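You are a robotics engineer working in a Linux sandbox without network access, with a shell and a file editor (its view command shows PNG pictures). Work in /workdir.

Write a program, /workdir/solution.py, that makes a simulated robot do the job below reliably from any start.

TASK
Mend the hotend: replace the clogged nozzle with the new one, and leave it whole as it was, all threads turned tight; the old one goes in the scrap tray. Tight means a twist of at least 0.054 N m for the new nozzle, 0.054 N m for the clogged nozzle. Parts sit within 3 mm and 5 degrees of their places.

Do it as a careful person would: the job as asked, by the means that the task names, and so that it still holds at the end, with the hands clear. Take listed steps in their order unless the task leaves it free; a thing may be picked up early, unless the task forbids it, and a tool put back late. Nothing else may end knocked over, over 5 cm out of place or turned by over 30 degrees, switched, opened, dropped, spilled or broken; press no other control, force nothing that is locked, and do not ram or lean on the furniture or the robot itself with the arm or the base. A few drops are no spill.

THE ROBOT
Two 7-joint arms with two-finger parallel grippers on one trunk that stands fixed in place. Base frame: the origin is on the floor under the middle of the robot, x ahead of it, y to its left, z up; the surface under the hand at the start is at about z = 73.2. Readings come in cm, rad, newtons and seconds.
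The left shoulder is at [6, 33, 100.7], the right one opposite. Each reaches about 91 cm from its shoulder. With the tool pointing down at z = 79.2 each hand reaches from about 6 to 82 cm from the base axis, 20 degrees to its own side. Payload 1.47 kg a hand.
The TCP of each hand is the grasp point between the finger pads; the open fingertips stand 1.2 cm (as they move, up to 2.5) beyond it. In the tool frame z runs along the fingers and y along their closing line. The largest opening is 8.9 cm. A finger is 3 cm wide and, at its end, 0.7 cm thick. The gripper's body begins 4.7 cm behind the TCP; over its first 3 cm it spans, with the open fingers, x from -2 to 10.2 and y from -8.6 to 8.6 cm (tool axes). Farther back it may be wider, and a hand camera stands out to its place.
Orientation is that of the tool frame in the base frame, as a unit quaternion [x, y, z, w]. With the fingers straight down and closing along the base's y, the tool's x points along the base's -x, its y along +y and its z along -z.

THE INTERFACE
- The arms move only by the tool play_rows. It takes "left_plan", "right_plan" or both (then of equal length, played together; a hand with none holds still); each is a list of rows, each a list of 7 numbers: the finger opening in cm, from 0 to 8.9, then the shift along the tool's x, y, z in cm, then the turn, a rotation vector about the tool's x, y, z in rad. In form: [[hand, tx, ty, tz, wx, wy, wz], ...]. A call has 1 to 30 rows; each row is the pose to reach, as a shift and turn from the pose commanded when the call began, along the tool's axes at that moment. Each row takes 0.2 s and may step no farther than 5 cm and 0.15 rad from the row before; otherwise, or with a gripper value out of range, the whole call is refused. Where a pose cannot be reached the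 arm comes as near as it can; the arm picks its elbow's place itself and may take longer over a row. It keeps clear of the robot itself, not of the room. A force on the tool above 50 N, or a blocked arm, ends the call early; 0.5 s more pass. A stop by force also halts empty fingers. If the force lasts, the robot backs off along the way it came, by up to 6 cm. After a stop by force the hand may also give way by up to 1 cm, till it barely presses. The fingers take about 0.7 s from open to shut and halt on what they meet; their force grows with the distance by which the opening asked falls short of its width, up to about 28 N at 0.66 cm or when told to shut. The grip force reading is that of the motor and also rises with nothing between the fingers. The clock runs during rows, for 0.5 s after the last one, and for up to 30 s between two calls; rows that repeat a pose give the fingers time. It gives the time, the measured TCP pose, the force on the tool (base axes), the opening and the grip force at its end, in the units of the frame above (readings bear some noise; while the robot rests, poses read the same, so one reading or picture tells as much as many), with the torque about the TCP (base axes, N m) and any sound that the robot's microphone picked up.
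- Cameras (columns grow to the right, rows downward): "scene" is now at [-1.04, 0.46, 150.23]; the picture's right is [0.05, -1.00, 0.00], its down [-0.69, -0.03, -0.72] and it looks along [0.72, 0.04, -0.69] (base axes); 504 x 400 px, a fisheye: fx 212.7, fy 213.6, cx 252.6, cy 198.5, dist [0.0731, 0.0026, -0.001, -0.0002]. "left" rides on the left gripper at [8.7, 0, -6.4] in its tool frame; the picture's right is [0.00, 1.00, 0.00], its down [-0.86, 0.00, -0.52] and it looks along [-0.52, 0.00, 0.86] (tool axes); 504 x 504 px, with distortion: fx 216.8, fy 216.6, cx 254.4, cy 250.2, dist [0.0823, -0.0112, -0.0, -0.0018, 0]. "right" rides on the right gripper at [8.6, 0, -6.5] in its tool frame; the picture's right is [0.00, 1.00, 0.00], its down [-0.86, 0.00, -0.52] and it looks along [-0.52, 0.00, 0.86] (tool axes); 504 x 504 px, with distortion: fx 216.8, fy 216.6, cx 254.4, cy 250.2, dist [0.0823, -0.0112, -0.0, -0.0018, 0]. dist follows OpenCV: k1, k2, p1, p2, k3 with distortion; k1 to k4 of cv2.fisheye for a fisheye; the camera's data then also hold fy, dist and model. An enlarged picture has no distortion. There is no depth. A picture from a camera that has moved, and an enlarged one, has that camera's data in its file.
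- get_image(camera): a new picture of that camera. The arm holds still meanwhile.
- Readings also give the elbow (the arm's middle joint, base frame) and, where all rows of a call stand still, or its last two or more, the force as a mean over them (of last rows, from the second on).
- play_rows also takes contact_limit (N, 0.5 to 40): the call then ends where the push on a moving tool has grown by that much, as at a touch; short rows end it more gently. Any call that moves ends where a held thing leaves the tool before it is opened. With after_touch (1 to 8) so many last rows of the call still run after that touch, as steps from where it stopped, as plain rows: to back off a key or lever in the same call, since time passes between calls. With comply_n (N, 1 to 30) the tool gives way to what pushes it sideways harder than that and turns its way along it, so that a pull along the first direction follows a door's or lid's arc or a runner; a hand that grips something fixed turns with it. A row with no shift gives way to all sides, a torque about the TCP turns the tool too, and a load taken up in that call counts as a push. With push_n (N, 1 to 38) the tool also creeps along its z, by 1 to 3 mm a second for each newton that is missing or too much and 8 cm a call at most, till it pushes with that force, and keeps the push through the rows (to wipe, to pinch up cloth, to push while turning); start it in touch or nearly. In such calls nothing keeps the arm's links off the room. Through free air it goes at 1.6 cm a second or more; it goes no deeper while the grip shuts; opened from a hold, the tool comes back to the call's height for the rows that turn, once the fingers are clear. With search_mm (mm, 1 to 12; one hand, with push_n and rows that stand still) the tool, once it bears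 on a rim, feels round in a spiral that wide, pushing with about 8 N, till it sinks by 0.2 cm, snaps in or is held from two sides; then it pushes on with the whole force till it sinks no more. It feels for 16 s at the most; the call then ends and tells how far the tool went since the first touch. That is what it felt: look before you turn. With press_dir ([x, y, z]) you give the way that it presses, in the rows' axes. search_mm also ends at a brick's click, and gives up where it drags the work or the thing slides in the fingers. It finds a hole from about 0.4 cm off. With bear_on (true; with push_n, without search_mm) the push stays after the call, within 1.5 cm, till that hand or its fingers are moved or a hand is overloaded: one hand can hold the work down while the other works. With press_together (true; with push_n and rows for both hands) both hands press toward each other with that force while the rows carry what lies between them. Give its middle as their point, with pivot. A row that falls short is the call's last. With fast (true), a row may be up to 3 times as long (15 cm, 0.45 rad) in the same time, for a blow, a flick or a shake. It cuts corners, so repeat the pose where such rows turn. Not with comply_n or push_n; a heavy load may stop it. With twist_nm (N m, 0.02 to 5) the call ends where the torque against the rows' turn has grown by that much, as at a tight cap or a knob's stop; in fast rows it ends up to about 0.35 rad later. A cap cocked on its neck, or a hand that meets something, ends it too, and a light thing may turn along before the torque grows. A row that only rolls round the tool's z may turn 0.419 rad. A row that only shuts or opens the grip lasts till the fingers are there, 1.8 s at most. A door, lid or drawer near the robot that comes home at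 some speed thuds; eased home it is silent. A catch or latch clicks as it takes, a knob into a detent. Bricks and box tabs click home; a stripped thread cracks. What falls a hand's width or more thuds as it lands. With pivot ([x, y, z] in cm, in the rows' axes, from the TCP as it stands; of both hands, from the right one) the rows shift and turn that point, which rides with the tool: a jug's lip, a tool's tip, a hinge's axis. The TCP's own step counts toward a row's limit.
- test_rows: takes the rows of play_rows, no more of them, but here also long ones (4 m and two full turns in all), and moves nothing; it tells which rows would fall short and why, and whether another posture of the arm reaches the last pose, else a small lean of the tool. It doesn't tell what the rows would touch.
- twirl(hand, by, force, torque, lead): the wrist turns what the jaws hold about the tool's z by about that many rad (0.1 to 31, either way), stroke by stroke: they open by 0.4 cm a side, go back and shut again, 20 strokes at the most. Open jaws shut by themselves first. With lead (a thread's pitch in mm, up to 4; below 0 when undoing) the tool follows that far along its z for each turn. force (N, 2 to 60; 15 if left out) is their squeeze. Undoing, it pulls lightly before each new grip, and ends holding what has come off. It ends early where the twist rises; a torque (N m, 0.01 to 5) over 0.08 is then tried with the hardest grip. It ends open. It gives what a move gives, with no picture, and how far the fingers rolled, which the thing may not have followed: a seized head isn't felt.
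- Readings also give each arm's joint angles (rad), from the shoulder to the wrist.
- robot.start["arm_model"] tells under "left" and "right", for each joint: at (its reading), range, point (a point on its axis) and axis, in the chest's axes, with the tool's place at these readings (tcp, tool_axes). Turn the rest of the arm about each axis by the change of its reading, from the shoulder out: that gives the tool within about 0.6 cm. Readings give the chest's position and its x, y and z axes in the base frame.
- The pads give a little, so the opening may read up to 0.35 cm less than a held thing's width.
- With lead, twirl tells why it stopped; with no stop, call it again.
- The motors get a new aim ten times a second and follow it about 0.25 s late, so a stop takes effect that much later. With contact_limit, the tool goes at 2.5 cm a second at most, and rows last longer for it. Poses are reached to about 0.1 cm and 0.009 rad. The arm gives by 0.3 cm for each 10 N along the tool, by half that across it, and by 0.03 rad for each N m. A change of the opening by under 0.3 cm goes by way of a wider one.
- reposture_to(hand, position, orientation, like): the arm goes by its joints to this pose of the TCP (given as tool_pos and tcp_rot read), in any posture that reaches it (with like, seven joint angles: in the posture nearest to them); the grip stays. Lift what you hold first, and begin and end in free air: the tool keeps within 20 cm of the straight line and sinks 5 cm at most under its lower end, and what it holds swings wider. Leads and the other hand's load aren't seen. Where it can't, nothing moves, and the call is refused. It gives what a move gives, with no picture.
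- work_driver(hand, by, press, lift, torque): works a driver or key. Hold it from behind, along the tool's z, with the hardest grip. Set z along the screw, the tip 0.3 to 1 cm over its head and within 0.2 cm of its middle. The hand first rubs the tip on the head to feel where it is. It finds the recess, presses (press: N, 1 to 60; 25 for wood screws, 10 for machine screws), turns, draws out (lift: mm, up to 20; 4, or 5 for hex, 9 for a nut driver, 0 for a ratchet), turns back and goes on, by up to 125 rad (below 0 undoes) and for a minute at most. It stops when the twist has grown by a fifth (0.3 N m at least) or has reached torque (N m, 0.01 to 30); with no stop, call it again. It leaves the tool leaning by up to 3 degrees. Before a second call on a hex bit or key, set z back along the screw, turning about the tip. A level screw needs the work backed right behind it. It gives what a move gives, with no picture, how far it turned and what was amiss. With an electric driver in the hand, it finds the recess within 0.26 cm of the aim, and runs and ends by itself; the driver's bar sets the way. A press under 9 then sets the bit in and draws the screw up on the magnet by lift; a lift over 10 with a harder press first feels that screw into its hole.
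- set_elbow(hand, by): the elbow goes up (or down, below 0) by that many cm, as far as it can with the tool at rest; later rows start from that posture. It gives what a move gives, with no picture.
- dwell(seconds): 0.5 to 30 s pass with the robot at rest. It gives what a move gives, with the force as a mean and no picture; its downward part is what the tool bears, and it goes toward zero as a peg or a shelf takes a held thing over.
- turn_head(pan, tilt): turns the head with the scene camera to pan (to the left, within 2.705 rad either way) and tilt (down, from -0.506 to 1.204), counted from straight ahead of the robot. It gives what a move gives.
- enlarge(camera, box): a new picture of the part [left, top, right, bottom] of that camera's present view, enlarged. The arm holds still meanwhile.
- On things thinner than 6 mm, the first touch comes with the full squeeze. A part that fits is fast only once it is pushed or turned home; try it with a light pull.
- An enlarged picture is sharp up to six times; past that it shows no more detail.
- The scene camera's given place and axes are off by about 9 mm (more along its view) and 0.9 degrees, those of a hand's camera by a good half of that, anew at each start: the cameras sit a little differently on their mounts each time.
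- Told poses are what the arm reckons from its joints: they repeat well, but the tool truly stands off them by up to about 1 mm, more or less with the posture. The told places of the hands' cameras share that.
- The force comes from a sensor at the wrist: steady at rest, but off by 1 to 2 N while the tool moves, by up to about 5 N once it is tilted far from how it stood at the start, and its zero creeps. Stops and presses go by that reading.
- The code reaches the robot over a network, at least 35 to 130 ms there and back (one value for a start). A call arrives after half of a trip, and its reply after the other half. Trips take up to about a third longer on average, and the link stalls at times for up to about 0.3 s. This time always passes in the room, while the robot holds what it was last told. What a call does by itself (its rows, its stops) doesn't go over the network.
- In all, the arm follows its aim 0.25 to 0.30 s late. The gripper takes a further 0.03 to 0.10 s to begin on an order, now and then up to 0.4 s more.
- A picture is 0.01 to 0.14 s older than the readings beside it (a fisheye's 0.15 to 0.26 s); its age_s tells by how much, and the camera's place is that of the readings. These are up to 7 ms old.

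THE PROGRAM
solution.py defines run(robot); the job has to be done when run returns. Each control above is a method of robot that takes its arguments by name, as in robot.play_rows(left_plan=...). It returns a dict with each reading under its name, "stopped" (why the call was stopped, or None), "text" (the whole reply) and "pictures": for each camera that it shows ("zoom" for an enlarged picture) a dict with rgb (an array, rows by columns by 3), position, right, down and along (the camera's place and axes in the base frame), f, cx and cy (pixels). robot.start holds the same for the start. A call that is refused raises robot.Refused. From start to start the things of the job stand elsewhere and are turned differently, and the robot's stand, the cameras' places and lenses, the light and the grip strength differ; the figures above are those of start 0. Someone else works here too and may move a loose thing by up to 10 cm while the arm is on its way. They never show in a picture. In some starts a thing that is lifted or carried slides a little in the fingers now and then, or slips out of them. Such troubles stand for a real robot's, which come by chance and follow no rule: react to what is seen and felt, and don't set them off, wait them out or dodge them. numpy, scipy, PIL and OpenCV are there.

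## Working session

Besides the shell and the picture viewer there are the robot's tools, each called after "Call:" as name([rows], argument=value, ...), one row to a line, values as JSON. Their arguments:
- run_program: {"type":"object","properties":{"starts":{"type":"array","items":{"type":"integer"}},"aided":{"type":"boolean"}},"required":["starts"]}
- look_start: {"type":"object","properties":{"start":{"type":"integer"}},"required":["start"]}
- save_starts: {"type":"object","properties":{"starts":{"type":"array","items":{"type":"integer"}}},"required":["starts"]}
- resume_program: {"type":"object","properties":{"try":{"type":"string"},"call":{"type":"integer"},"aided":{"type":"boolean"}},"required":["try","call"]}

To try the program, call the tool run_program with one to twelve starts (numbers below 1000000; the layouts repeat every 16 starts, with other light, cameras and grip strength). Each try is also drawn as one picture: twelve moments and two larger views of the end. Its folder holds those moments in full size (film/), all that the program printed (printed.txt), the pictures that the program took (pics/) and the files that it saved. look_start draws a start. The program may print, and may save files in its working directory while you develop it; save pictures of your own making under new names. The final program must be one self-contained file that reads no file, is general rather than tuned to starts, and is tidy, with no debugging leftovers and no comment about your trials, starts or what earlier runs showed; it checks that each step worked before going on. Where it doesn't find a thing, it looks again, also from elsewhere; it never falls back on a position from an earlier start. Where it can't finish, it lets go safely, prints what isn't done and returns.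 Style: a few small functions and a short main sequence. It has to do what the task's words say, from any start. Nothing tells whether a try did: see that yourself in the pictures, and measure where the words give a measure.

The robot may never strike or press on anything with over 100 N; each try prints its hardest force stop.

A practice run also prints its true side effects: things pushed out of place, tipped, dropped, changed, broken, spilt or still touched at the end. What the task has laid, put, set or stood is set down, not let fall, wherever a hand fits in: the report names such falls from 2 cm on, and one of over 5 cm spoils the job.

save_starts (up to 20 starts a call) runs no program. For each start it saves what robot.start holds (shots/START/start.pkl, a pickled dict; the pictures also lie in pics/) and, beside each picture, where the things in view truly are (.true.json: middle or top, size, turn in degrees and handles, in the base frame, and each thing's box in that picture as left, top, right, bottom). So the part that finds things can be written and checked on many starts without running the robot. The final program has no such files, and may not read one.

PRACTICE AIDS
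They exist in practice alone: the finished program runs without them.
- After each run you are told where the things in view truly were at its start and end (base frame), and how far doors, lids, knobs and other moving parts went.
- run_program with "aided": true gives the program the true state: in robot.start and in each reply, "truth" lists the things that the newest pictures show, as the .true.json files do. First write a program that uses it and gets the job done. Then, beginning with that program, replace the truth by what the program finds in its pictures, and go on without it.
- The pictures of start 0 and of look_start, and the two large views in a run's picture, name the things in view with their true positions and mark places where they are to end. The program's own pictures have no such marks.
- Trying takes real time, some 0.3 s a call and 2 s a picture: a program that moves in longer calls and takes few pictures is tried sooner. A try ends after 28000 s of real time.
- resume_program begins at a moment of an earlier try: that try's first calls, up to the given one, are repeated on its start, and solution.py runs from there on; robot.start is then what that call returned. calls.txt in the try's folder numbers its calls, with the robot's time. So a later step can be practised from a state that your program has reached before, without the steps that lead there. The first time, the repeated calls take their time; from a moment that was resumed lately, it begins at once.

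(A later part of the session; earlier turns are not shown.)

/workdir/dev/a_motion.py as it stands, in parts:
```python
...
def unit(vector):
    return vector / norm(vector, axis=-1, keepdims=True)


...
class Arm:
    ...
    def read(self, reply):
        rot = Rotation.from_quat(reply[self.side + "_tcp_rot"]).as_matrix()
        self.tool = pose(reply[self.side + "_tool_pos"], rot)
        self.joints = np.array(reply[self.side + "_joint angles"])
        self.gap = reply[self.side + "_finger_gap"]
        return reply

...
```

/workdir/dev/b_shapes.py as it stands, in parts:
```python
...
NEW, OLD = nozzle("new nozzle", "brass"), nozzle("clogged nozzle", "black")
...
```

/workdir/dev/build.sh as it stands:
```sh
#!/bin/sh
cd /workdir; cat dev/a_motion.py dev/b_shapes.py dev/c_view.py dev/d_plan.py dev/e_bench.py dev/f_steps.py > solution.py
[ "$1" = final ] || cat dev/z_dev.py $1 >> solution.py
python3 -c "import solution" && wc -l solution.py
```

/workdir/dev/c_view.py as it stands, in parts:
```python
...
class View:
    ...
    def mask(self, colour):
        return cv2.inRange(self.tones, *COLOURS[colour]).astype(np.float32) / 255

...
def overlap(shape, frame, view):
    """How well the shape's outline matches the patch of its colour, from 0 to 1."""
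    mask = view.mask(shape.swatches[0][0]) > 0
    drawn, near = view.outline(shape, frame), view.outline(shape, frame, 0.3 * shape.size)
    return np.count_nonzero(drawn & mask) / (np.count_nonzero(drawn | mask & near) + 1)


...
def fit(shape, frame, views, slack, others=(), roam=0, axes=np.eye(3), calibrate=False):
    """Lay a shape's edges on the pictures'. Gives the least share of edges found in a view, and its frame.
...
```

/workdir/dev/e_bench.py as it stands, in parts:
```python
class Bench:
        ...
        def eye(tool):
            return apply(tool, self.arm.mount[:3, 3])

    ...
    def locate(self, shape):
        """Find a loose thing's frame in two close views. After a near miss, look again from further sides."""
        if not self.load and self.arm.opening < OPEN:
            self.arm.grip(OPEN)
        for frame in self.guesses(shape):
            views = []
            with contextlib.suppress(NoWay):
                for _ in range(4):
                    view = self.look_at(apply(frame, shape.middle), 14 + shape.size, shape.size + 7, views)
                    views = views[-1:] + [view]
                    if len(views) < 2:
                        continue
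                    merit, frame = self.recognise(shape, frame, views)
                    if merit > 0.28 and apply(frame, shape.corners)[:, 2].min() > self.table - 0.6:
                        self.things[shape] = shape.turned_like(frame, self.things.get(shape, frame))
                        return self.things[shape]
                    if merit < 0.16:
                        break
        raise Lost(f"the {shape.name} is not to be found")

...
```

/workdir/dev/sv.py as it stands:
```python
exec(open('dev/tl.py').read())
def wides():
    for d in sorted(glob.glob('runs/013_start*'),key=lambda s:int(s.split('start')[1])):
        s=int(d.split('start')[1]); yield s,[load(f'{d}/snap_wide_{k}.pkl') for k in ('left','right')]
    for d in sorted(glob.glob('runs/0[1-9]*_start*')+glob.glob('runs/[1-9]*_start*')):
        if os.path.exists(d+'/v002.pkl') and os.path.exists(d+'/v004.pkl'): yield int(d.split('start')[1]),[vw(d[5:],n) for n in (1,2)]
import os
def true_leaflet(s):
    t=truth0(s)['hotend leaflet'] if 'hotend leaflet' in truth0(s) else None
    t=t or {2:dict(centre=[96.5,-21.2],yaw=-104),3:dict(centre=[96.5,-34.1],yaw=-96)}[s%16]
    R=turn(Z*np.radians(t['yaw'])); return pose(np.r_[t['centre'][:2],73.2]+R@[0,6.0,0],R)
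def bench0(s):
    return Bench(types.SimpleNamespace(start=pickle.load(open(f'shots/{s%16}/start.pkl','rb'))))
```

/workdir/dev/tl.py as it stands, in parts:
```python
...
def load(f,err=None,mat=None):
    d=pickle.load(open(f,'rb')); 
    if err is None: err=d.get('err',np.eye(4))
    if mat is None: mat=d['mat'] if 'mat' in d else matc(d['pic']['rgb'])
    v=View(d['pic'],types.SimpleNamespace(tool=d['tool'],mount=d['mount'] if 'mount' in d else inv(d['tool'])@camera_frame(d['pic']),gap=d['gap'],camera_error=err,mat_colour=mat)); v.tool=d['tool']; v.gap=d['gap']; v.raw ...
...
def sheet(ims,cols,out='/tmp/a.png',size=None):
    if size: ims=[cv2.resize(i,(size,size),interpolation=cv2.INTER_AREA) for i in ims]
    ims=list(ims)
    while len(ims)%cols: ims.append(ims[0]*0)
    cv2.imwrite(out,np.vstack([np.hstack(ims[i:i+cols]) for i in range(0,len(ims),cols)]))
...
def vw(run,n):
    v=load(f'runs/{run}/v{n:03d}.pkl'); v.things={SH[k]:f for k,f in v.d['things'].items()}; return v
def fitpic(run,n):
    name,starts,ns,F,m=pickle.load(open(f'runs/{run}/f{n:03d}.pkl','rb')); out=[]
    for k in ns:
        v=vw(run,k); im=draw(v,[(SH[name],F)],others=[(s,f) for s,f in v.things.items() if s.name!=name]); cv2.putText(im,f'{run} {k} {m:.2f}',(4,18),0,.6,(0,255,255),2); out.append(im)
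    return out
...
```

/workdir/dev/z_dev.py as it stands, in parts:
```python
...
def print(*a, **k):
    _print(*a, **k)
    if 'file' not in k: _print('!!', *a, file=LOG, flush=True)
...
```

Call:
run_program(starts=[9,252,249,10,13,14,2,3], aided=true)

```text
start 9: the program ran to its end; ended at 326 s after 140 calls; force stops 0; side effects: none; picture: runs/054_start9/film.png
truly, at the start (base frame, cm): new nozzle middle [50.9, 2.1, 75.3], turned -98.0 degrees; heater cover middle [59.0, 2.5, 81.0], turned -180.0 degrees; fan duct middle [59.0, 2.5, 80.8], turned -180.0 degrees; clogged nozzle middle [59.0, 2.5, 81.2], turned -180.0 degrees; scrap top [79.5, 0.0, 73.6], turned -167.0 degrees; hotend leaflet middle [58.6, -20.4, 86.5], turned -173.0 degrees
truly, at the end (base frame, cm): new nozzle middle [50.9, 2.1, 75.3], turned -98.0 degrees; heater cover middle [69.0, 11.9, 74.4], turned -180.0 degrees; fan duct middle [43.0, 11.0, 75.1], turned 180.0 degrees; clogged nozzle middle [76.3, -1.8, 74.3], turned 46.0 degrees; scrap top [79.4, -0.3, 73.6], turned -166.0 degrees; hotend leaflet middle [58.6, -20.4, 86.5], turned -173.0 degrees; scrap tray middle [79.4, -0.3, 74.6], turned -166.0 degrees
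The hotend is mended.

start 252: the program ran to its end; ended at 314 s after 142 calls; force stops 0; side effects: none; picture: runs/054_start252/film.png
truly, at the start (base frame, cm): new nozzle middle [70.6, 10.4, 74.9], turned 133.0 degrees; heater cover middle [59.0, 2.5, 81.0], turned -180.0 degrees; fan duct middle [59.0, 2.5, 80.8], turned -180.0 degrees; scrap top [71.3, -11.4, 73.6], turned -174.0 degrees; hotend leaflet middle [67.6, -28.5, 86.5], turned -180.0 degrees; scrap tray middle [71.3, -11.4, 74.6], turned -174.0 degrees
truly, at the end (base frame, cm): new nozzle middle [70.6, 10.4, 74.9], turned 133.0 degrees; heater cover middle [48.0, -5.1, 74.4], turned -179.0 degrees; fan duct middle [43.0, 11.0, 75.1], turned -180.0 degrees; clogged nozzle middle [68.2, -12.0, 74.3], turned 73.0 degrees; scrap top [71.3, -11.6, 73.6], turned -173.0 degrees; scrap tray middle [71.3, -11.6, 74.6], turned -173.0 degrees; hotend leaflet middle [67.6, -28.5, 86.5], turned -180.0 degrees
The hotend is mended.

start 249: the program ran to its end; ended at 400 s after 175 calls; force stops 0; side effects: none; picture: runs/054_start249/film.png
truly, at the start (base frame, cm): new nozzle middle [50.9, 2.1, 75.3], turned -98.0 degrees; heater cover middle [59.0, 2.5, 81.0], turned -180.0 degrees; fan duct middle [59.0, 2.5, 80.8], turned -180.0 degrees; clogged nozzle middle [59.0, 2.5, 81.2], turned 180.0 degrees; scrap top [79.5, 0.0, 73.6], turned -167.0 degrees; hotend leaflet middle [58.6, -20.4, 86.5], turned -173.0 degrees
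truly, at the end (base frame, cm): new nozzle middle [50.9, 2.1, 75.3], turned -98.0 degrees; heater cover middle [69.0, 12.0, 74.4], turned -180.0 degrees; fan duct middle [43.0, 11.0, 75.1], turned -180.0 degrees; clogged nozzle middle [75.9, -2.4, 74.3], turned -107.0 degrees; scrap top [79.3, -0.5, 73.6], turned -165.0 degrees; hotend leaflet middle [58.6, -20.4, 86.5], turned -173.0 degrees; scrap tray middle [79.3, -0.5, 74.6], turned -165.0 degrees; terminal plug middle [98.2, 1.7, 75.0], turned 180.0 degrees
The hotend is mended.

start 10: the program ran to its end; ended at 330 s after 138 calls; force stops 0; side effects: none; picture: runs/054_start10/film.png
truly, at the start (base frame, cm): new nozzle middle [32.5, 0.6, 73.9], turned 82.0 degrees; heater cover middle [59.0, 2.5, 81.0], turned -180.0 degrees; fan duct middle [59.0, 2.5, 80.8], turned -180.0 degrees; clogged nozzle middle [59.0, 2.5, 81.2], turned 180.0 degrees; scrap top [81.3, 4.1, 73.6], turned 176.0 degrees; hotend leaflet middle [71.3, -18.7, 86.5], turned 173.0 degrees
truly, at the end (base frame, cm): new nozzle middle [32.5, 0.6, 73.9], turned 82.0 degrees; heater cover middle [63.0, 13.0, 74.4], turned -179.0 degrees; fan duct middle [43.0, 11.0, 75.1], turned -180.0 degrees; clogged nozzle middle [77.4, 6.3, 74.3], turned 97.0 degrees; scrap top [81.2, 4.6, 73.6], turned 175.0 degrees; hotend leaflet middle [71.3, -18.7, 86.5], turned 173.0 degrees; scrap tray middle [81.2, 4.6, 74.6], turned 175.0 degrees
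The hotend is mended.

start 13: the program ran to its end; ended at 366 s after 159 calls; force stops 0; side effects: none; picture: runs/054_start13/film.png
truly, at the start (base frame, cm): new nozzle middle [54.8, -6.9, 74.9], turned 84.0 degrees; heater cover middle [59.0, 2.5, 81.0], turned -180.0 degrees; fan duct middle [59.0, 2.5, 80.8], turned -180.0 degrees; scrap top [81.2, -0.2, 73.6], turned -173.0 degrees; hotend leaflet middle [67.8, -26.4, 86.5], turned 175.0 degrees
truly, at the end (base frame, cm): new nozzle middle [54.8, -6.9, 74.9], turned 84.0 degrees; heater cover middle [69.1, 12.1, 74.4], turned -180.0 degrees; fan duct middle [43.1, 11.1, 75.1], turned -180.0 degrees; clogged nozzle middle [75.9, 1.3, 74.3], turned -134.0 degrees; scrap top [80.6, 0.0, 73.6], turned -171.0 degrees; scrap tray middle [80.6, 0.0, 74.6], turned -171.0 degrees; hotend leaflet middle [67.8, -26.4, 86.5], turned 175.0 degrees
The hotend is mended.

start 14: the program ran to its end; ended at 425 s after 172 calls; force stops 0; side effects: none; picture: runs/054_start14/film.png
truly, at the start (base frame, cm): new nozzle middle [47.7, 10.6, 74.9], turned 149.0 degrees; heater cover middle [59.0, 2.5, 81.0], turned -180.0 degrees; fan duct middle [59.0, 2.5, 80.8], turned -180.0 degrees; scrap top [81.2, 2.0, 73.6], turned -148.0 degrees; hotend leaflet middle [56.0, -24.5, 86.5], turned -169.0 degrees
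truly, at the end (base frame, cm): new nozzle middle [47.7, 10.6, 74.9], turned 149.0 degrees; heater cover middle [66.5, 15.6, 74.3], turned 122.0 degrees; fan duct middle [72.1, 14.0, 75.1], turned 180.0 degrees; clogged nozzle middle [75.4, 1.7, 74.3], turned 56.0 degrees; scrap top [80.5, 2.1, 73.6], turned -149.0 degrees; scrap tray middle [80.5, 2.1, 74.6], turned -149.0 degrees; hotend leaflet middle [56.0, -24.5, 86.5], turned -169.0 degrees
Setback: the heater cover slipped out of the fingers.
The hotend is mended.

start 2: the program ran to its end; ended at 295 s after 138 calls; force stops 0; side effects: none; picture: runs/054_start2/film.png
truly, at the start (base frame, cm): new nozzle middle [79.4, -21.3, 74.9], turned -131.0 degrees; heater cover middle [72.5, -16.0, 81.0], turned -90.0 degrees; fan duct middle [72.5, -16.0, 80.8], turned -90.0 degrees; scrap top [63.0, 2.6, 73.6], turned -78.0 degrees; scrap tray middle [63.0, 2.6, 74.6], turned -78.0 degrees
truly, at the end (base frame, cm): new nozzle middle [79.4, -21.3, 74.9], turned -131.0 degrees; heater cover middle [62.0, -22.0, 74.4], turned -90.0 degrees; fan duct middle [64.0, -31.9, 75.1], turned -90.0 degrees; clogged nozzle middle [63.0, 0.5, 74.3], turned 152.0 degrees; scrap top [62.8, 2.0, 73.6], turned -78.0 degrees; hotend leaflet middle [96.5, -21.2, 86.5], turned -104.0 degrees; scrap tray middle [62.8, 2.0, 74.6], turned -78.0 degrees
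The hotend is mended.

start 3: the program ran to its end; ended at 314 s after 138 calls; force stops 0; side effects: none; picture: runs/054_start3/film.png
truly, at the start (base frame, cm): new nozzle middle [79.9, -35.2, 74.9], turned 117.0 degrees; heater cover middle [72.5, -26.0, 81.0], turned -90.0 degrees; fan duct middle [72.5, -26.0, 80.8], turned -90.0 degrees; scrap top [66.3, -3.8, 73.6], turned -81.0 degrees; flat fuse middle [68.3, 16.0, 75.0], turned 0.0 degrees; scrap tray middle [66.3, -3.8, 74.6], turned -81.0 degrees; flat fuse middle [68.3, 22.0, 75.0], turned 0.0 degrees; terminal plug middle [73.3, 13.2, 75.0], turned -90.0 degrees; terminal plug middle [73.3, 19.0, 74.9], turned -90.0 degrees; terminal plug middle [73.3, 24.8, 74.9], turned -90.0 degrees
truly, at the end (base frame, cm): new nozzle middle [79.9, -35.2, 74.9], turned 117.0 degrees; heater cover middle [62.0, -31.9, 74.4], turned -90.0 degrees; fan duct middle [63.0, -41.0, 75.1], turned -90.0 degrees; clogged nozzle middle [69.0, -2.2, 74.3], turned 4.0 degrees; scrap top [66.5, -3.1, 73.6], turned -81.0 degrees; hotend leaflet middle [96.5, -34.1, 86.5], turned -96.0 degrees; scrap tray middle [66.5, -3.1, 74.6], turned -81.0 degrees
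The hotend is mended.
```

```bash
cd /workdir; dev/build.sh final; awk 'length>120' solution.py; for d in runs/054*; do echo == $d; sed -n '/let go clogged/,$p' $d/log.txt | grep -E "fit clogged" | sed -E 's/axis.*err/err/' | cut -c1-150 | head -8; done
```

```text
1233 solution.py
== runs/054_start10
[137 318]   fit clogged nozzle v [31, 32] merit 0.18 at [77.23  6.36 72.21] err [-0.4   0.03 -0.35] 90 2.1s
[137 318]   fit clogged nozzle v [31, 32] merit 0.43 at [79.08  6.5  74.23] err [-0.06  0.   -0.07] 90 3.3s
== runs/054_start13
[137 303]   fit clogged nozzle v [31, 32] merit 0.13 at [74.94  2.51 74.86] err [-0.06 -0.14 -0.08] 90 2.1s
[137 303]   fit clogged nozzle v [31, 32] merit 0.15 at [74.73  2.41 75.11] err [-0.1  -0.01 -0.01] 90 3.2s
[143 323]   fit clogged nozzle v [33, 34] merit 0.08 at [57.35  5.76 73.45] err [-18.55   4.46   0.9 ] 90 2.1s
[143 323]   fit clogged nozzle v [33, 34] merit 0.08 at [57.34  5.75 73.46] err [-18.56   4.45   0.91] 90 3.4s
[158 354]   fit clogged nozzle v [38, 39] merit 0.29 at [74.11  2.95 74.28] err [-0.53  0.43 -0.02] 90 2.0s
[158 354]   fit clogged nozzle v [38, 39] merit 0.49 at [77.07  0.08 74.26] err [-0.09 -0.01 -0.04] 90 3.2s
== runs/054_start14
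[144 346]   fit clogged nozzle v [35, 36] merit 0.08 at [74.13  2.97 74.74] err [-0.01  0.06  0.32] 90 2.1s
[144 346]   fit clogged nozzle v [35, 36] merit 0.11 at [74.07  2.53 74.47] err [ 0.12 -0.15  0.05] 90 3.2s
[150 363]   fit clogged nozzle v [37, 38] merit 0.21 at [60.3   4.69 73.29] err [-15.13   3.28   0.71] 90 2.1s
[150 363]   fit clogged nozzle v [37, 38] merit 0.22 at [60.41  5.25 77.12] err [-15.24   3.37   1.09] 90 3.5s
[153 376]   fit clogged nozzle v [38, 39] merit 0.10 at [58.08  5.13 75.44] err [-17.32   3.43   2.89] 90 2.3s
[153 376]   fit clogged nozzle v [38, 39] merit 0.10 at [58.    5.12 79.52] err [-17.4    3.42   3.47] 90 3.7s
[162 397]   fit clogged nozzle v [41, 42] merit 0.00 at [ 36.63 -20.21  73.9 ] err [-39.67 -20.41  -0.4 ] 90 1.8s
[171 412]   fit clogged nozzle v [44, 45] merit 0.15 at [73.37  2.97 74.32] err [-0.57  0.31  0.02] 90 2.1s
== runs/054_start2
[137 290]   fit clogged nozzle v [31, 32] merit 0.59 at [62.19 -1.11 74.34] err [ 0.01 -0.07  0.05] 90 2.1s
== runs/054_start249
[139 312]   fit clogged nozzle v [31, 32] merit 0.10 at [74.6  -1.44 74.51] err [ 0.07 -0.11  0.02] 90 2.4s
[139 312]   fit clogged nozzle v [31, 32] merit 0.14 at [77.35 -3.22 73.76] err [-0.06 -0.04 -0.09] 90 3.6s
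[145 330]   fit clogged nozzle v [33, 34] merit 0.10 at [57.66  5.54 74.82] err [-18.24   7.94   2.27] 90 2.1s
[145 330]   fit clogged nozzle v [33, 34] merit 0.10 at [57.71  5.56 74.78] err [-18.19   7.96   2.23] 90 3.2s
[154 348]   fit clogged nozzle v [36, 37] merit 0.10 at [75.41 -2.61 72.61] err [-0.47 -0.12  0.06] 90 2.4s
[154 348]   fit clogged nozzle v [36, 37] merit 0.13 at [73.87 -2.8  76.43] err [-0.64 -0.27  1.07] 90 3.6s
[163 368]   fit clogged nozzle v [39, 40] merit 0.06 at [75.26 -2.49 73.44] err [-0.64 -0.09  0.89] 90 2.3s
[163 368]   fit clogged nozzle v [39, 40] merit 0.13 at [77.56 -2.93 74.14] err [ 0.1  -0.15  0.54] 90 3.7s
== runs/054_start252
[139 309]   fit clogged nozzle v [31, 32] merit 0.44 at [ 69.86 -12.46  74.35] err [-0.02  0.04  0.05] 90 2.2s
== runs/054_start3
[137 308]   fit clogged nozzle v [31, 32] merit 0.58 at [68.88 -0.54 74.47] err [ 0.   -0.09  0.17] 90 1.9s
== runs/054_start9
[138 320]   fit clogged nozzle v [31, 32] merit 0.53 at [77.5  -2.97 74.31] err [-0.04  0.06  0.01] 90 2.2s
```

```bash
cd /workdir; cat > /tmp/t3.py <<'EOF'
exec(open('dev/sv.py').read())
ims=[]
for run,n in ('054_start13',32),('054_start14',36),('054_start249',32),('054_start249',37),('054_start14',45),('054_start13',39):
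    ims+=fitpic(run,n)
    name,starts,ns,F,m=pickle.load(open(f'runs/{run}/f{n:03d}.pkl','rb'))
    for k in ns:
        v=vw(run,k); oth=[(s,f) for s,f in v.things.items() if s is not OLD]
        print(run,k,'share %.2f overlap %.2f'%(fit(OLD,F,[v],[1e-3]*6,others=oth)[0],overlap(OLD,F,v)),unit(v.eye()-F[:3,3]).round(2))
        ims.append((np.dstack([v.mask('black')]*3)*255).astype(np.uint8))
sheet(ims,8,size=190)
EOF
python3 /tmp/t3.py
```

```text
054_start13 31 share 0.51 overlap 0.10 [-0.66 -0.09  0.74]
054_start13 32 share 0.45 overlap 0.57 [-0.26  0.63  0.73]
054_start14 35 share 0.43 overlap 0.17 [-0.61 -0.06  0.79]
054_start14 36 share 0.35 overlap 0.44 [-0.2   0.62  0.76]
054_start249 31 share 0.52 overlap 0.73 [-0.4   0.61  0.69]
054_start249 32 share 0.29 overlap 0.22 [-0.73  0.    0.69]
054_start249 36 share 0.31 overlap 0.53 [ 0.11 -0.31  0.94]
054_start249 37 share 0.29 overlap 0.32 [-0.8  -0.12  0.59]
054_start14 44 share 0.55 overlap 0.66 [0.14 0.06 0.99]
054_start14 45 share 0.67 overlap 0.43 [-0.1   0.78  0.62]
054_start13 38 share 0.77 overlap 0.77 [0.12 0.22 0.97]
054_start13 39 share 0.85 overlap 0.50 [-0.07  0.77  0.64]
```

View /tmp/a.png

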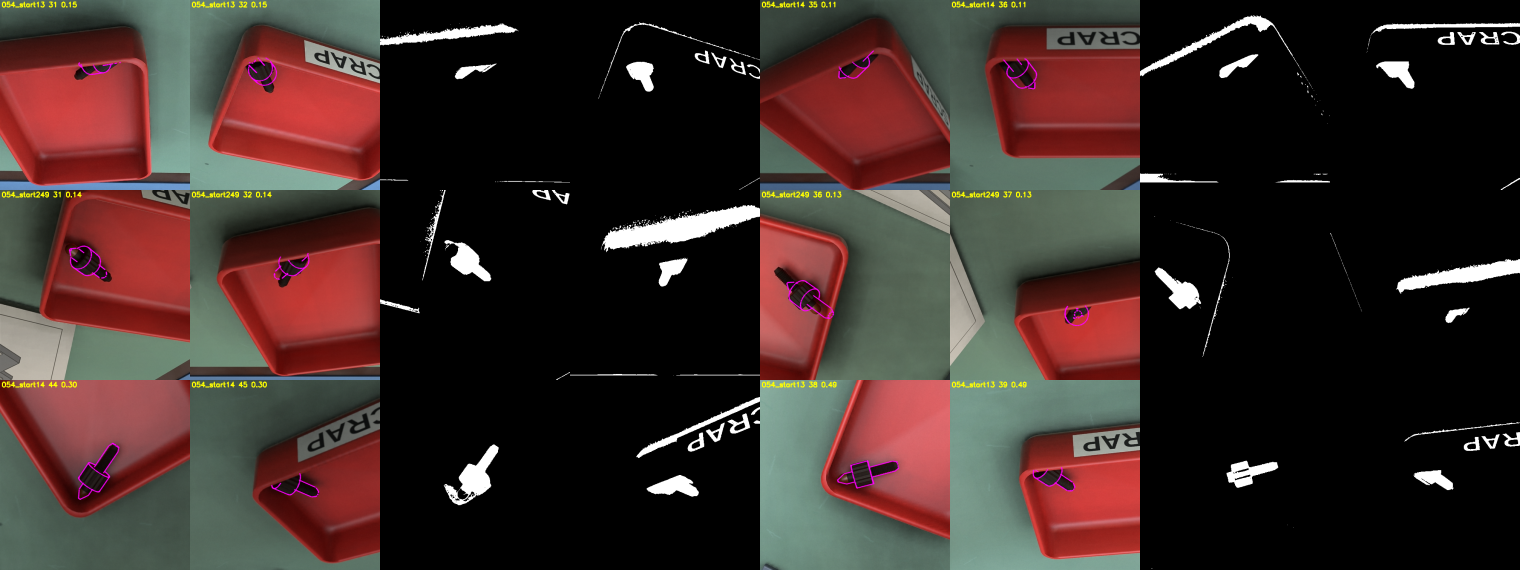

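```bash
cd /workdir; sed -i 's/if merit < 0.16:/if merit < 0.09:/' dev/e_bench.py; dev/build.sh final; awk 'length>120' solution.py; cp solution.py dev/sol_v5.py; python3 -m pyflakes solution.py 2>&1 | head
```

```text
1233 solution.py
python3.13: No module named pyflakes
```

Call:
run_program(starts=[256,257,258,259,260,261,262,263,268])

```text
start 256: the program ran to its end; ended at 584 s after 252 calls; force stops 0; side effects: none; picture: runs/055_start256/film.png
truly, at the start (base frame, cm): new nozzle middle [47.7, -7.2, 73.9], turned 66.0 degrees; heater cover middle [59.0, -2.5, 81.0], turned -180.0 degrees; fan duct middle [59.0, -2.5, 80.8], turned -180.0 degrees; scrap top [74.3, -1.4, 73.6], turned -148.0 degrees; hotend leaflet middle [65.7, -33.2, 86.5], turned -178.0 degrees; scrap tray middle [74.3, -1.4, 74.6], turned -148.0 degrees
truly, at the end (base frame, cm): new nozzle middle [59.0, -2.5, 81.2], turned 82.0 degrees; heater cover middle [59.0, -2.5, 81.0], turned -180.0 degrees; fan duct middle [59.0, -2.5, 80.8], turned -180.0 degrees; clogged nozzle middle [72.6, 0.2, 74.3], turned 27.0 degrees; scrap top [74.3, -1.4, 73.6], turned -148.0 degrees; scrap tray middle [74.3, -1.4, 74.6], turned -148.0 degrees; hotend leaflet middle [65.7, -33.2, 86.5], turned -178.0 degrees; terminal plug middle [98.2, -3.3, 75.0], turned -180.0 degrees
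The hotend is mended.

start 257: the program ran to its end; ended at 573 s after 244 calls; force stops 0; side effects: none; picture: runs/055_start257/film.png
truly, at the start (base frame, cm): new nozzle middle [47.6, -9.0, 74.9], turned -52.0 degrees; heater cover middle [59.0, 2.5, 81.0], turned -180.0 degrees; fan duct middle [59.0, 2.5, 80.8], turned -180.0 degrees; clogged nozzle middle [59.0, 2.5, 81.2], turned 180.0 degrees; scrap top [72.0, 11.0, 73.6], turned 163.0 degrees; hotend leaflet middle [62.6, -28.7, 86.5], turned 171.0 degrees; scrap tray middle [72.0, 11.0, 74.6], turned 163.0 degrees
truly, at the end (base frame, cm): new nozzle middle [59.0, 2.5, 81.2], turned -49.0 degrees; heater cover middle [59.0, 2.5, 81.0], turned 180.0 degrees; fan duct middle [59.0, 2.5, 80.8], turned 180.0 degrees; clogged nozzle middle [73.1, 11.6, 75.3], turned -122.0 degrees; scrap top [72.0, 10.9, 73.6], turned 163.0 degrees; scrap tray middle [72.0, 10.9, 74.6], turned 163.0 degrees; hotend leaflet middle [62.6, -28.7, 86.5], turned 171.0 degrees; terminal plug middle [98.2, 1.7, 75.0], turned 180.0 degrees
The hotend is mended.

start 258: the program ran to its end; ended at 580 s after 244 calls; force stops 0; side effects: none; picture: runs/055_start258/film.png
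truly, at the start (base frame, cm): new nozzle middle [79.4, -21.3, 74.9], turned -131.0 degrees; heater cover middle [72.5, -16.0, 81.0], turned -90.0 degrees; fan duct middle [72.5, -16.0, 80.8], turned -90.0 degrees; scrap top [63.0, 2.6, 73.6], turned -78.0 degrees; scrap tray middle [63.0, 2.6, 74.6], turned -78.0 degrees; flat fuse middle [68.3, 26.0, 75.0], turned 0.0 degrees; flat fuse middle [68.3, 32.0, 75.0], turned 0.0 degrees; terminal plug middle [73.4, 23.2, 75.0], turned -90.0 degrees; terminal plug middle [73.4, 29.0, 74.9], turned -90.0 degrees
truly, at the end (base frame, cm): new nozzle middle [72.5, -16.0, 81.2], turned -128.0 degrees; heater cover middle [72.5, -16.0, 81.0], turned -91.0 degrees; fan duct middle [72.5, -16.0, 80.8], turned -90.0 degrees; clogged nozzle middle [64.2, 2.0, 75.3], turned 31.0 degrees; scrap top [63.1, 2.6, 73.6], turned -78.0 degrees; hotend leaflet middle [96.5, -21.2, 86.5], turned -104.0 degrees; scrap tray middle [63.1, 2.6, 74.6], turned -78.0 degrees
The hotend is mended.

start 259: the program ran to its end; ended at 600 s after 251 calls; force stops 0; side effects: none; picture: runs/055_start259/film.png
truly, at the start (base frame, cm): new nozzle middle [79.9, -35.3, 74.9], turned 117.0 degrees; heater cover middle [72.5, -26.0, 81.0], turned -90.0 degrees; fan duct middle [72.5, -26.0, 80.8], turned -90.0 degrees; scrap top [66.3, -3.9, 73.6], turned -81.0 degrees; scrap tray middle [66.3, -3.9, 74.6], turned -81.0 degrees; flat fuse middle [68.3, 16.0, 75.0], turned 0.0 degrees; terminal plug middle [73.4, 13.2, 75.0], turned -90.0 degrees; flat fuse middle [68.3, 22.0, 75.0], turned 0.0 degrees; terminal plug middle [73.4, 19.0, 74.9], turned -90.0 degrees
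truly, at the end (base frame, cm): new nozzle middle [72.5, -26.0, 81.2], turned 119.0 degrees; heater cover middle [72.5, -26.0, 81.0], turned -90.0 degrees; fan duct middle [72.5, -26.0, 80.8], turned -90.0 degrees; clogged nozzle middle [67.5, -4.5, 75.3], turned 31.0 degrees; scrap top [66.3, -3.9, 73.6], turned -81.0 degrees; hotend leaflet middle [96.5, -34.1, 86.5], turned -96.0 degrees; scrap tray middle [66.3, -3.9, 74.6], turned -81.0 degrees
The hotend is mended.

start 260: the program ran to its end; ended at 592 s after 247 calls; force stops 0; side effects: none; picture: runs/055_start260/film.png
truly, at the start (base frame, cm): new nozzle middle [38.7, 3.7, 75.3], turned 101.0 degrees; heater cover middle [59.0, 2.5, 81.0], turned -180.0 degrees; fan duct middle [59.0, 2.5, 80.8], turned -180.0 degrees; clogged nozzle middle [59.0, 2.5, 81.2], turned 180.0 degrees; scrap top [74.9, 11.0, 73.6], turned -179.0 degrees; hotend leaflet middle [69.5, -26.6, 86.5], turned -173.0 degrees
truly, at the end (base frame, cm): new nozzle middle [59.0, 2.5, 81.2], turned 104.0 degrees; heater cover middle [59.0, 2.5, 81.0], turned 51.0 degrees; fan duct middle [59.0, 2.5, 80.8], turned 180.0 degrees; clogged nozzle middle [74.1, 9.9, 75.3], turned -122.0 degrees; scrap top [74.9, 11.0, 73.6], turned -179.0 degrees; scrap tray middle [74.9, 11.0, 74.6], turned -179.0 degrees; hotend leaflet middle [69.5, -26.6, 86.5], turned -173.0 degrees; terminal plug middle [98.2, 1.7, 75.0], turned 180.0 degrees
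Setback: the heater cover slipped out of the fingers.
The hotend is mended.

start 261: the program ran to its end; ended at 591 s after 265 calls; force stops 0; side effects: none; picture: runs/055_start261/film.png
truly, at the start (base frame, cm): new nozzle middle [46.5, -8.6, 74.9], turned 13.0 degrees; heater cover middle [59.0, 2.5, 81.0], turned -180.0 degrees; fan duct middle [59.0, 2.5, 80.8], turned -180.0 degrees; clogged nozzle middle [59.0, 2.5, 81.2], turned -180.0 degrees; scrap top [75.3, 0.2, 73.6], turned -162.0 degrees; hotend leaflet middle [57.5, -26.2, 86.5], turned 171.0 degrees
truly, at the end (base frame, cm): new nozzle middle [59.0, 2.5, 81.2], turned 20.0 degrees; heater cover middle [59.0, 2.5, 81.0], turned 179.0 degrees; fan duct middle [59.0, 2.5, 80.8], turned 180.0 degrees; clogged nozzle middle [73.6, 1.4, 74.3], turned 27.0 degrees; scrap top [75.3, 0.2, 73.6], turned -162.0 degrees; scrap tray middle [75.3, 0.2, 74.6], turned -162.0 degrees; hotend leaflet middle [57.5, -26.2, 86.5], turned 171.0 degrees; terminal plug middle [98.2, 1.7, 75.0], turned -180.0 degrees
The hotend is mended.

start 262: the program ran to its end; ended at 592 s after 250 calls; force stops 0; side effects: none; picture: runs/055_start262/film.png
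truly, at the start (base frame, cm): new nozzle middle [47.6, 0.2, 74.9], turned 148.0 degrees; heater cover middle [59.0, 2.5, 81.0], turned -180.0 degrees; fan duct middle [59.0, 2.5, 80.8], turned -180.0 degrees; clogged nozzle middle [59.0, 2.5, 81.2], turned 180.0 degrees; scrap top [66.1, 12.2, 73.6], turned 158.0 degrees; hotend leaflet middle [72.4, -19.6, 86.5], turned -176.0 degrees
truly, at the end (base frame, cm): new nozzle middle [59.0, 2.5, 81.2], turned 154.0 degrees; heater cover middle [59.0, 2.5, 81.0], turned -180.0 degrees; fan duct middle [59.0, 2.5, 80.8], turned -180.0 degrees; scrap top [66.1, 12.2, 73.6], turned 158.0 degrees; scrap tray middle [66.1, 12.2, 74.6], turned 158.0 degrees; hotend leaflet middle [72.4, -19.6, 86.5], turned -176.0 degrees
The hotend is mended.

start 263: the program ran to its end; ended at 616 s after 258 calls; force stops 0; side effects: none; picture: runs/055_start263/film.png
truly, at the start (base frame, cm): new nozzle middle [53.2, 14.9, 74.9], turned -121.0 degrees; heater cover middle [59.0, 2.5, 81.0], turned -180.0 degrees; fan duct middle [59.0, 2.5, 80.8], turned -180.0 degrees; clogged nozzle middle [59.0, 2.5, 81.2], turned 180.0 degrees; scrap top [72.3, 10.3, 73.6], turned -147.0 degrees; hotend leaflet middle [63.7, -18.7, 86.5], turned -176.0 degrees; scrap tray middle [72.3, 10.3, 74.6], turned -147.0 degrees
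truly, at the end (base frame, cm): new nozzle middle [59.0, 2.5, 81.2], turned -119.0 degrees; heater cover middle [59.0, 2.5, 81.0], turned -180.0 degrees; fan duct middle [59.0, 2.5, 80.8], turned 180.0 degrees; clogged nozzle middle [72.1, 9.0, 75.3], turned -91.0 degrees; scrap top [72.3, 10.3, 73.6], turned -147.0 degrees; hotend leaflet middle [63.7, -18.7, 86.5], turned -176.0 degrees; scrap tray middle [72.3, 10.3, 74.6], turned -147.0 degrees
Setback: the fingers met something on the way to the fan duct.
The hotend is mended.

start 268: the program ran to its end; ended at 600 s after 250 calls; force stops 0; side effects: none; picture: runs/055_start268/film.png
truly, at the start (base frame, cm): new nozzle middle [70.6, 10.4, 74.9], turned 133.0 degrees; heater cover middle [59.0, 2.5, 81.0], turned -180.0 degrees; fan duct middle [59.0, 2.5, 80.8], turned -180.0 degrees; clogged nozzle middle [59.0, 2.5, 81.2], turned 180.0 degrees; scrap top [71.3, -11.4, 73.6], turned -174.0 degrees; hotend leaflet middle [67.6, -28.5, 86.5], turned -180.0 degrees; scrap tray middle [71.3, -11.4, 74.6], turned -174.0 degrees
truly, at the end (base frame, cm): new nozzle middle [59.0, 2.5, 81.2], turned 135.0 degrees; heater cover middle [59.0, 2.5, 81.0], turned 180.0 degrees; fan duct middle [59.0, 2.5, 80.8], turned 180.0 degrees; clogged nozzle middle [70.1, -9.4, 74.3], turned -119.0 degrees; scrap top [71.3, -11.4, 73.6], turned -174.0 degrees; scrap tray middle [71.3, -11.4, 74.6], turned -174.0 degrees; hotend leaflet middle [67.6, -28.5, 86.5], turned -180.0 degrees
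The hotend is mended.
```

```bash
cd /workdir; python3 - <<'EOF'
import glob,os
from PIL import Image, ImageDraw
def pics(run): return sorted(glob.glob(f'runs/{run}/pics/*.png'))
a=[f for f in pics('055_start262') if 140<=int(os.path.basename(f)[:3])<=175][:6]
b=pics('055_start260')[-14:-6]
fs=a+b; w=300; S=Image.new('RGB',(5*w,3*w))
for i,f in enumerate(fs):
    im=Image.open(f).convert('RGB').resize((w,w)); ImageDraw.Draw(im).text((4,4),f[9:17]+' '+os.path.basename(f)[:3],fill='yellow'); S.paste(im,(i%5*w,i//5*w))
S.save('/tmp/a.png')
EOF
```

```text
(no output)
```

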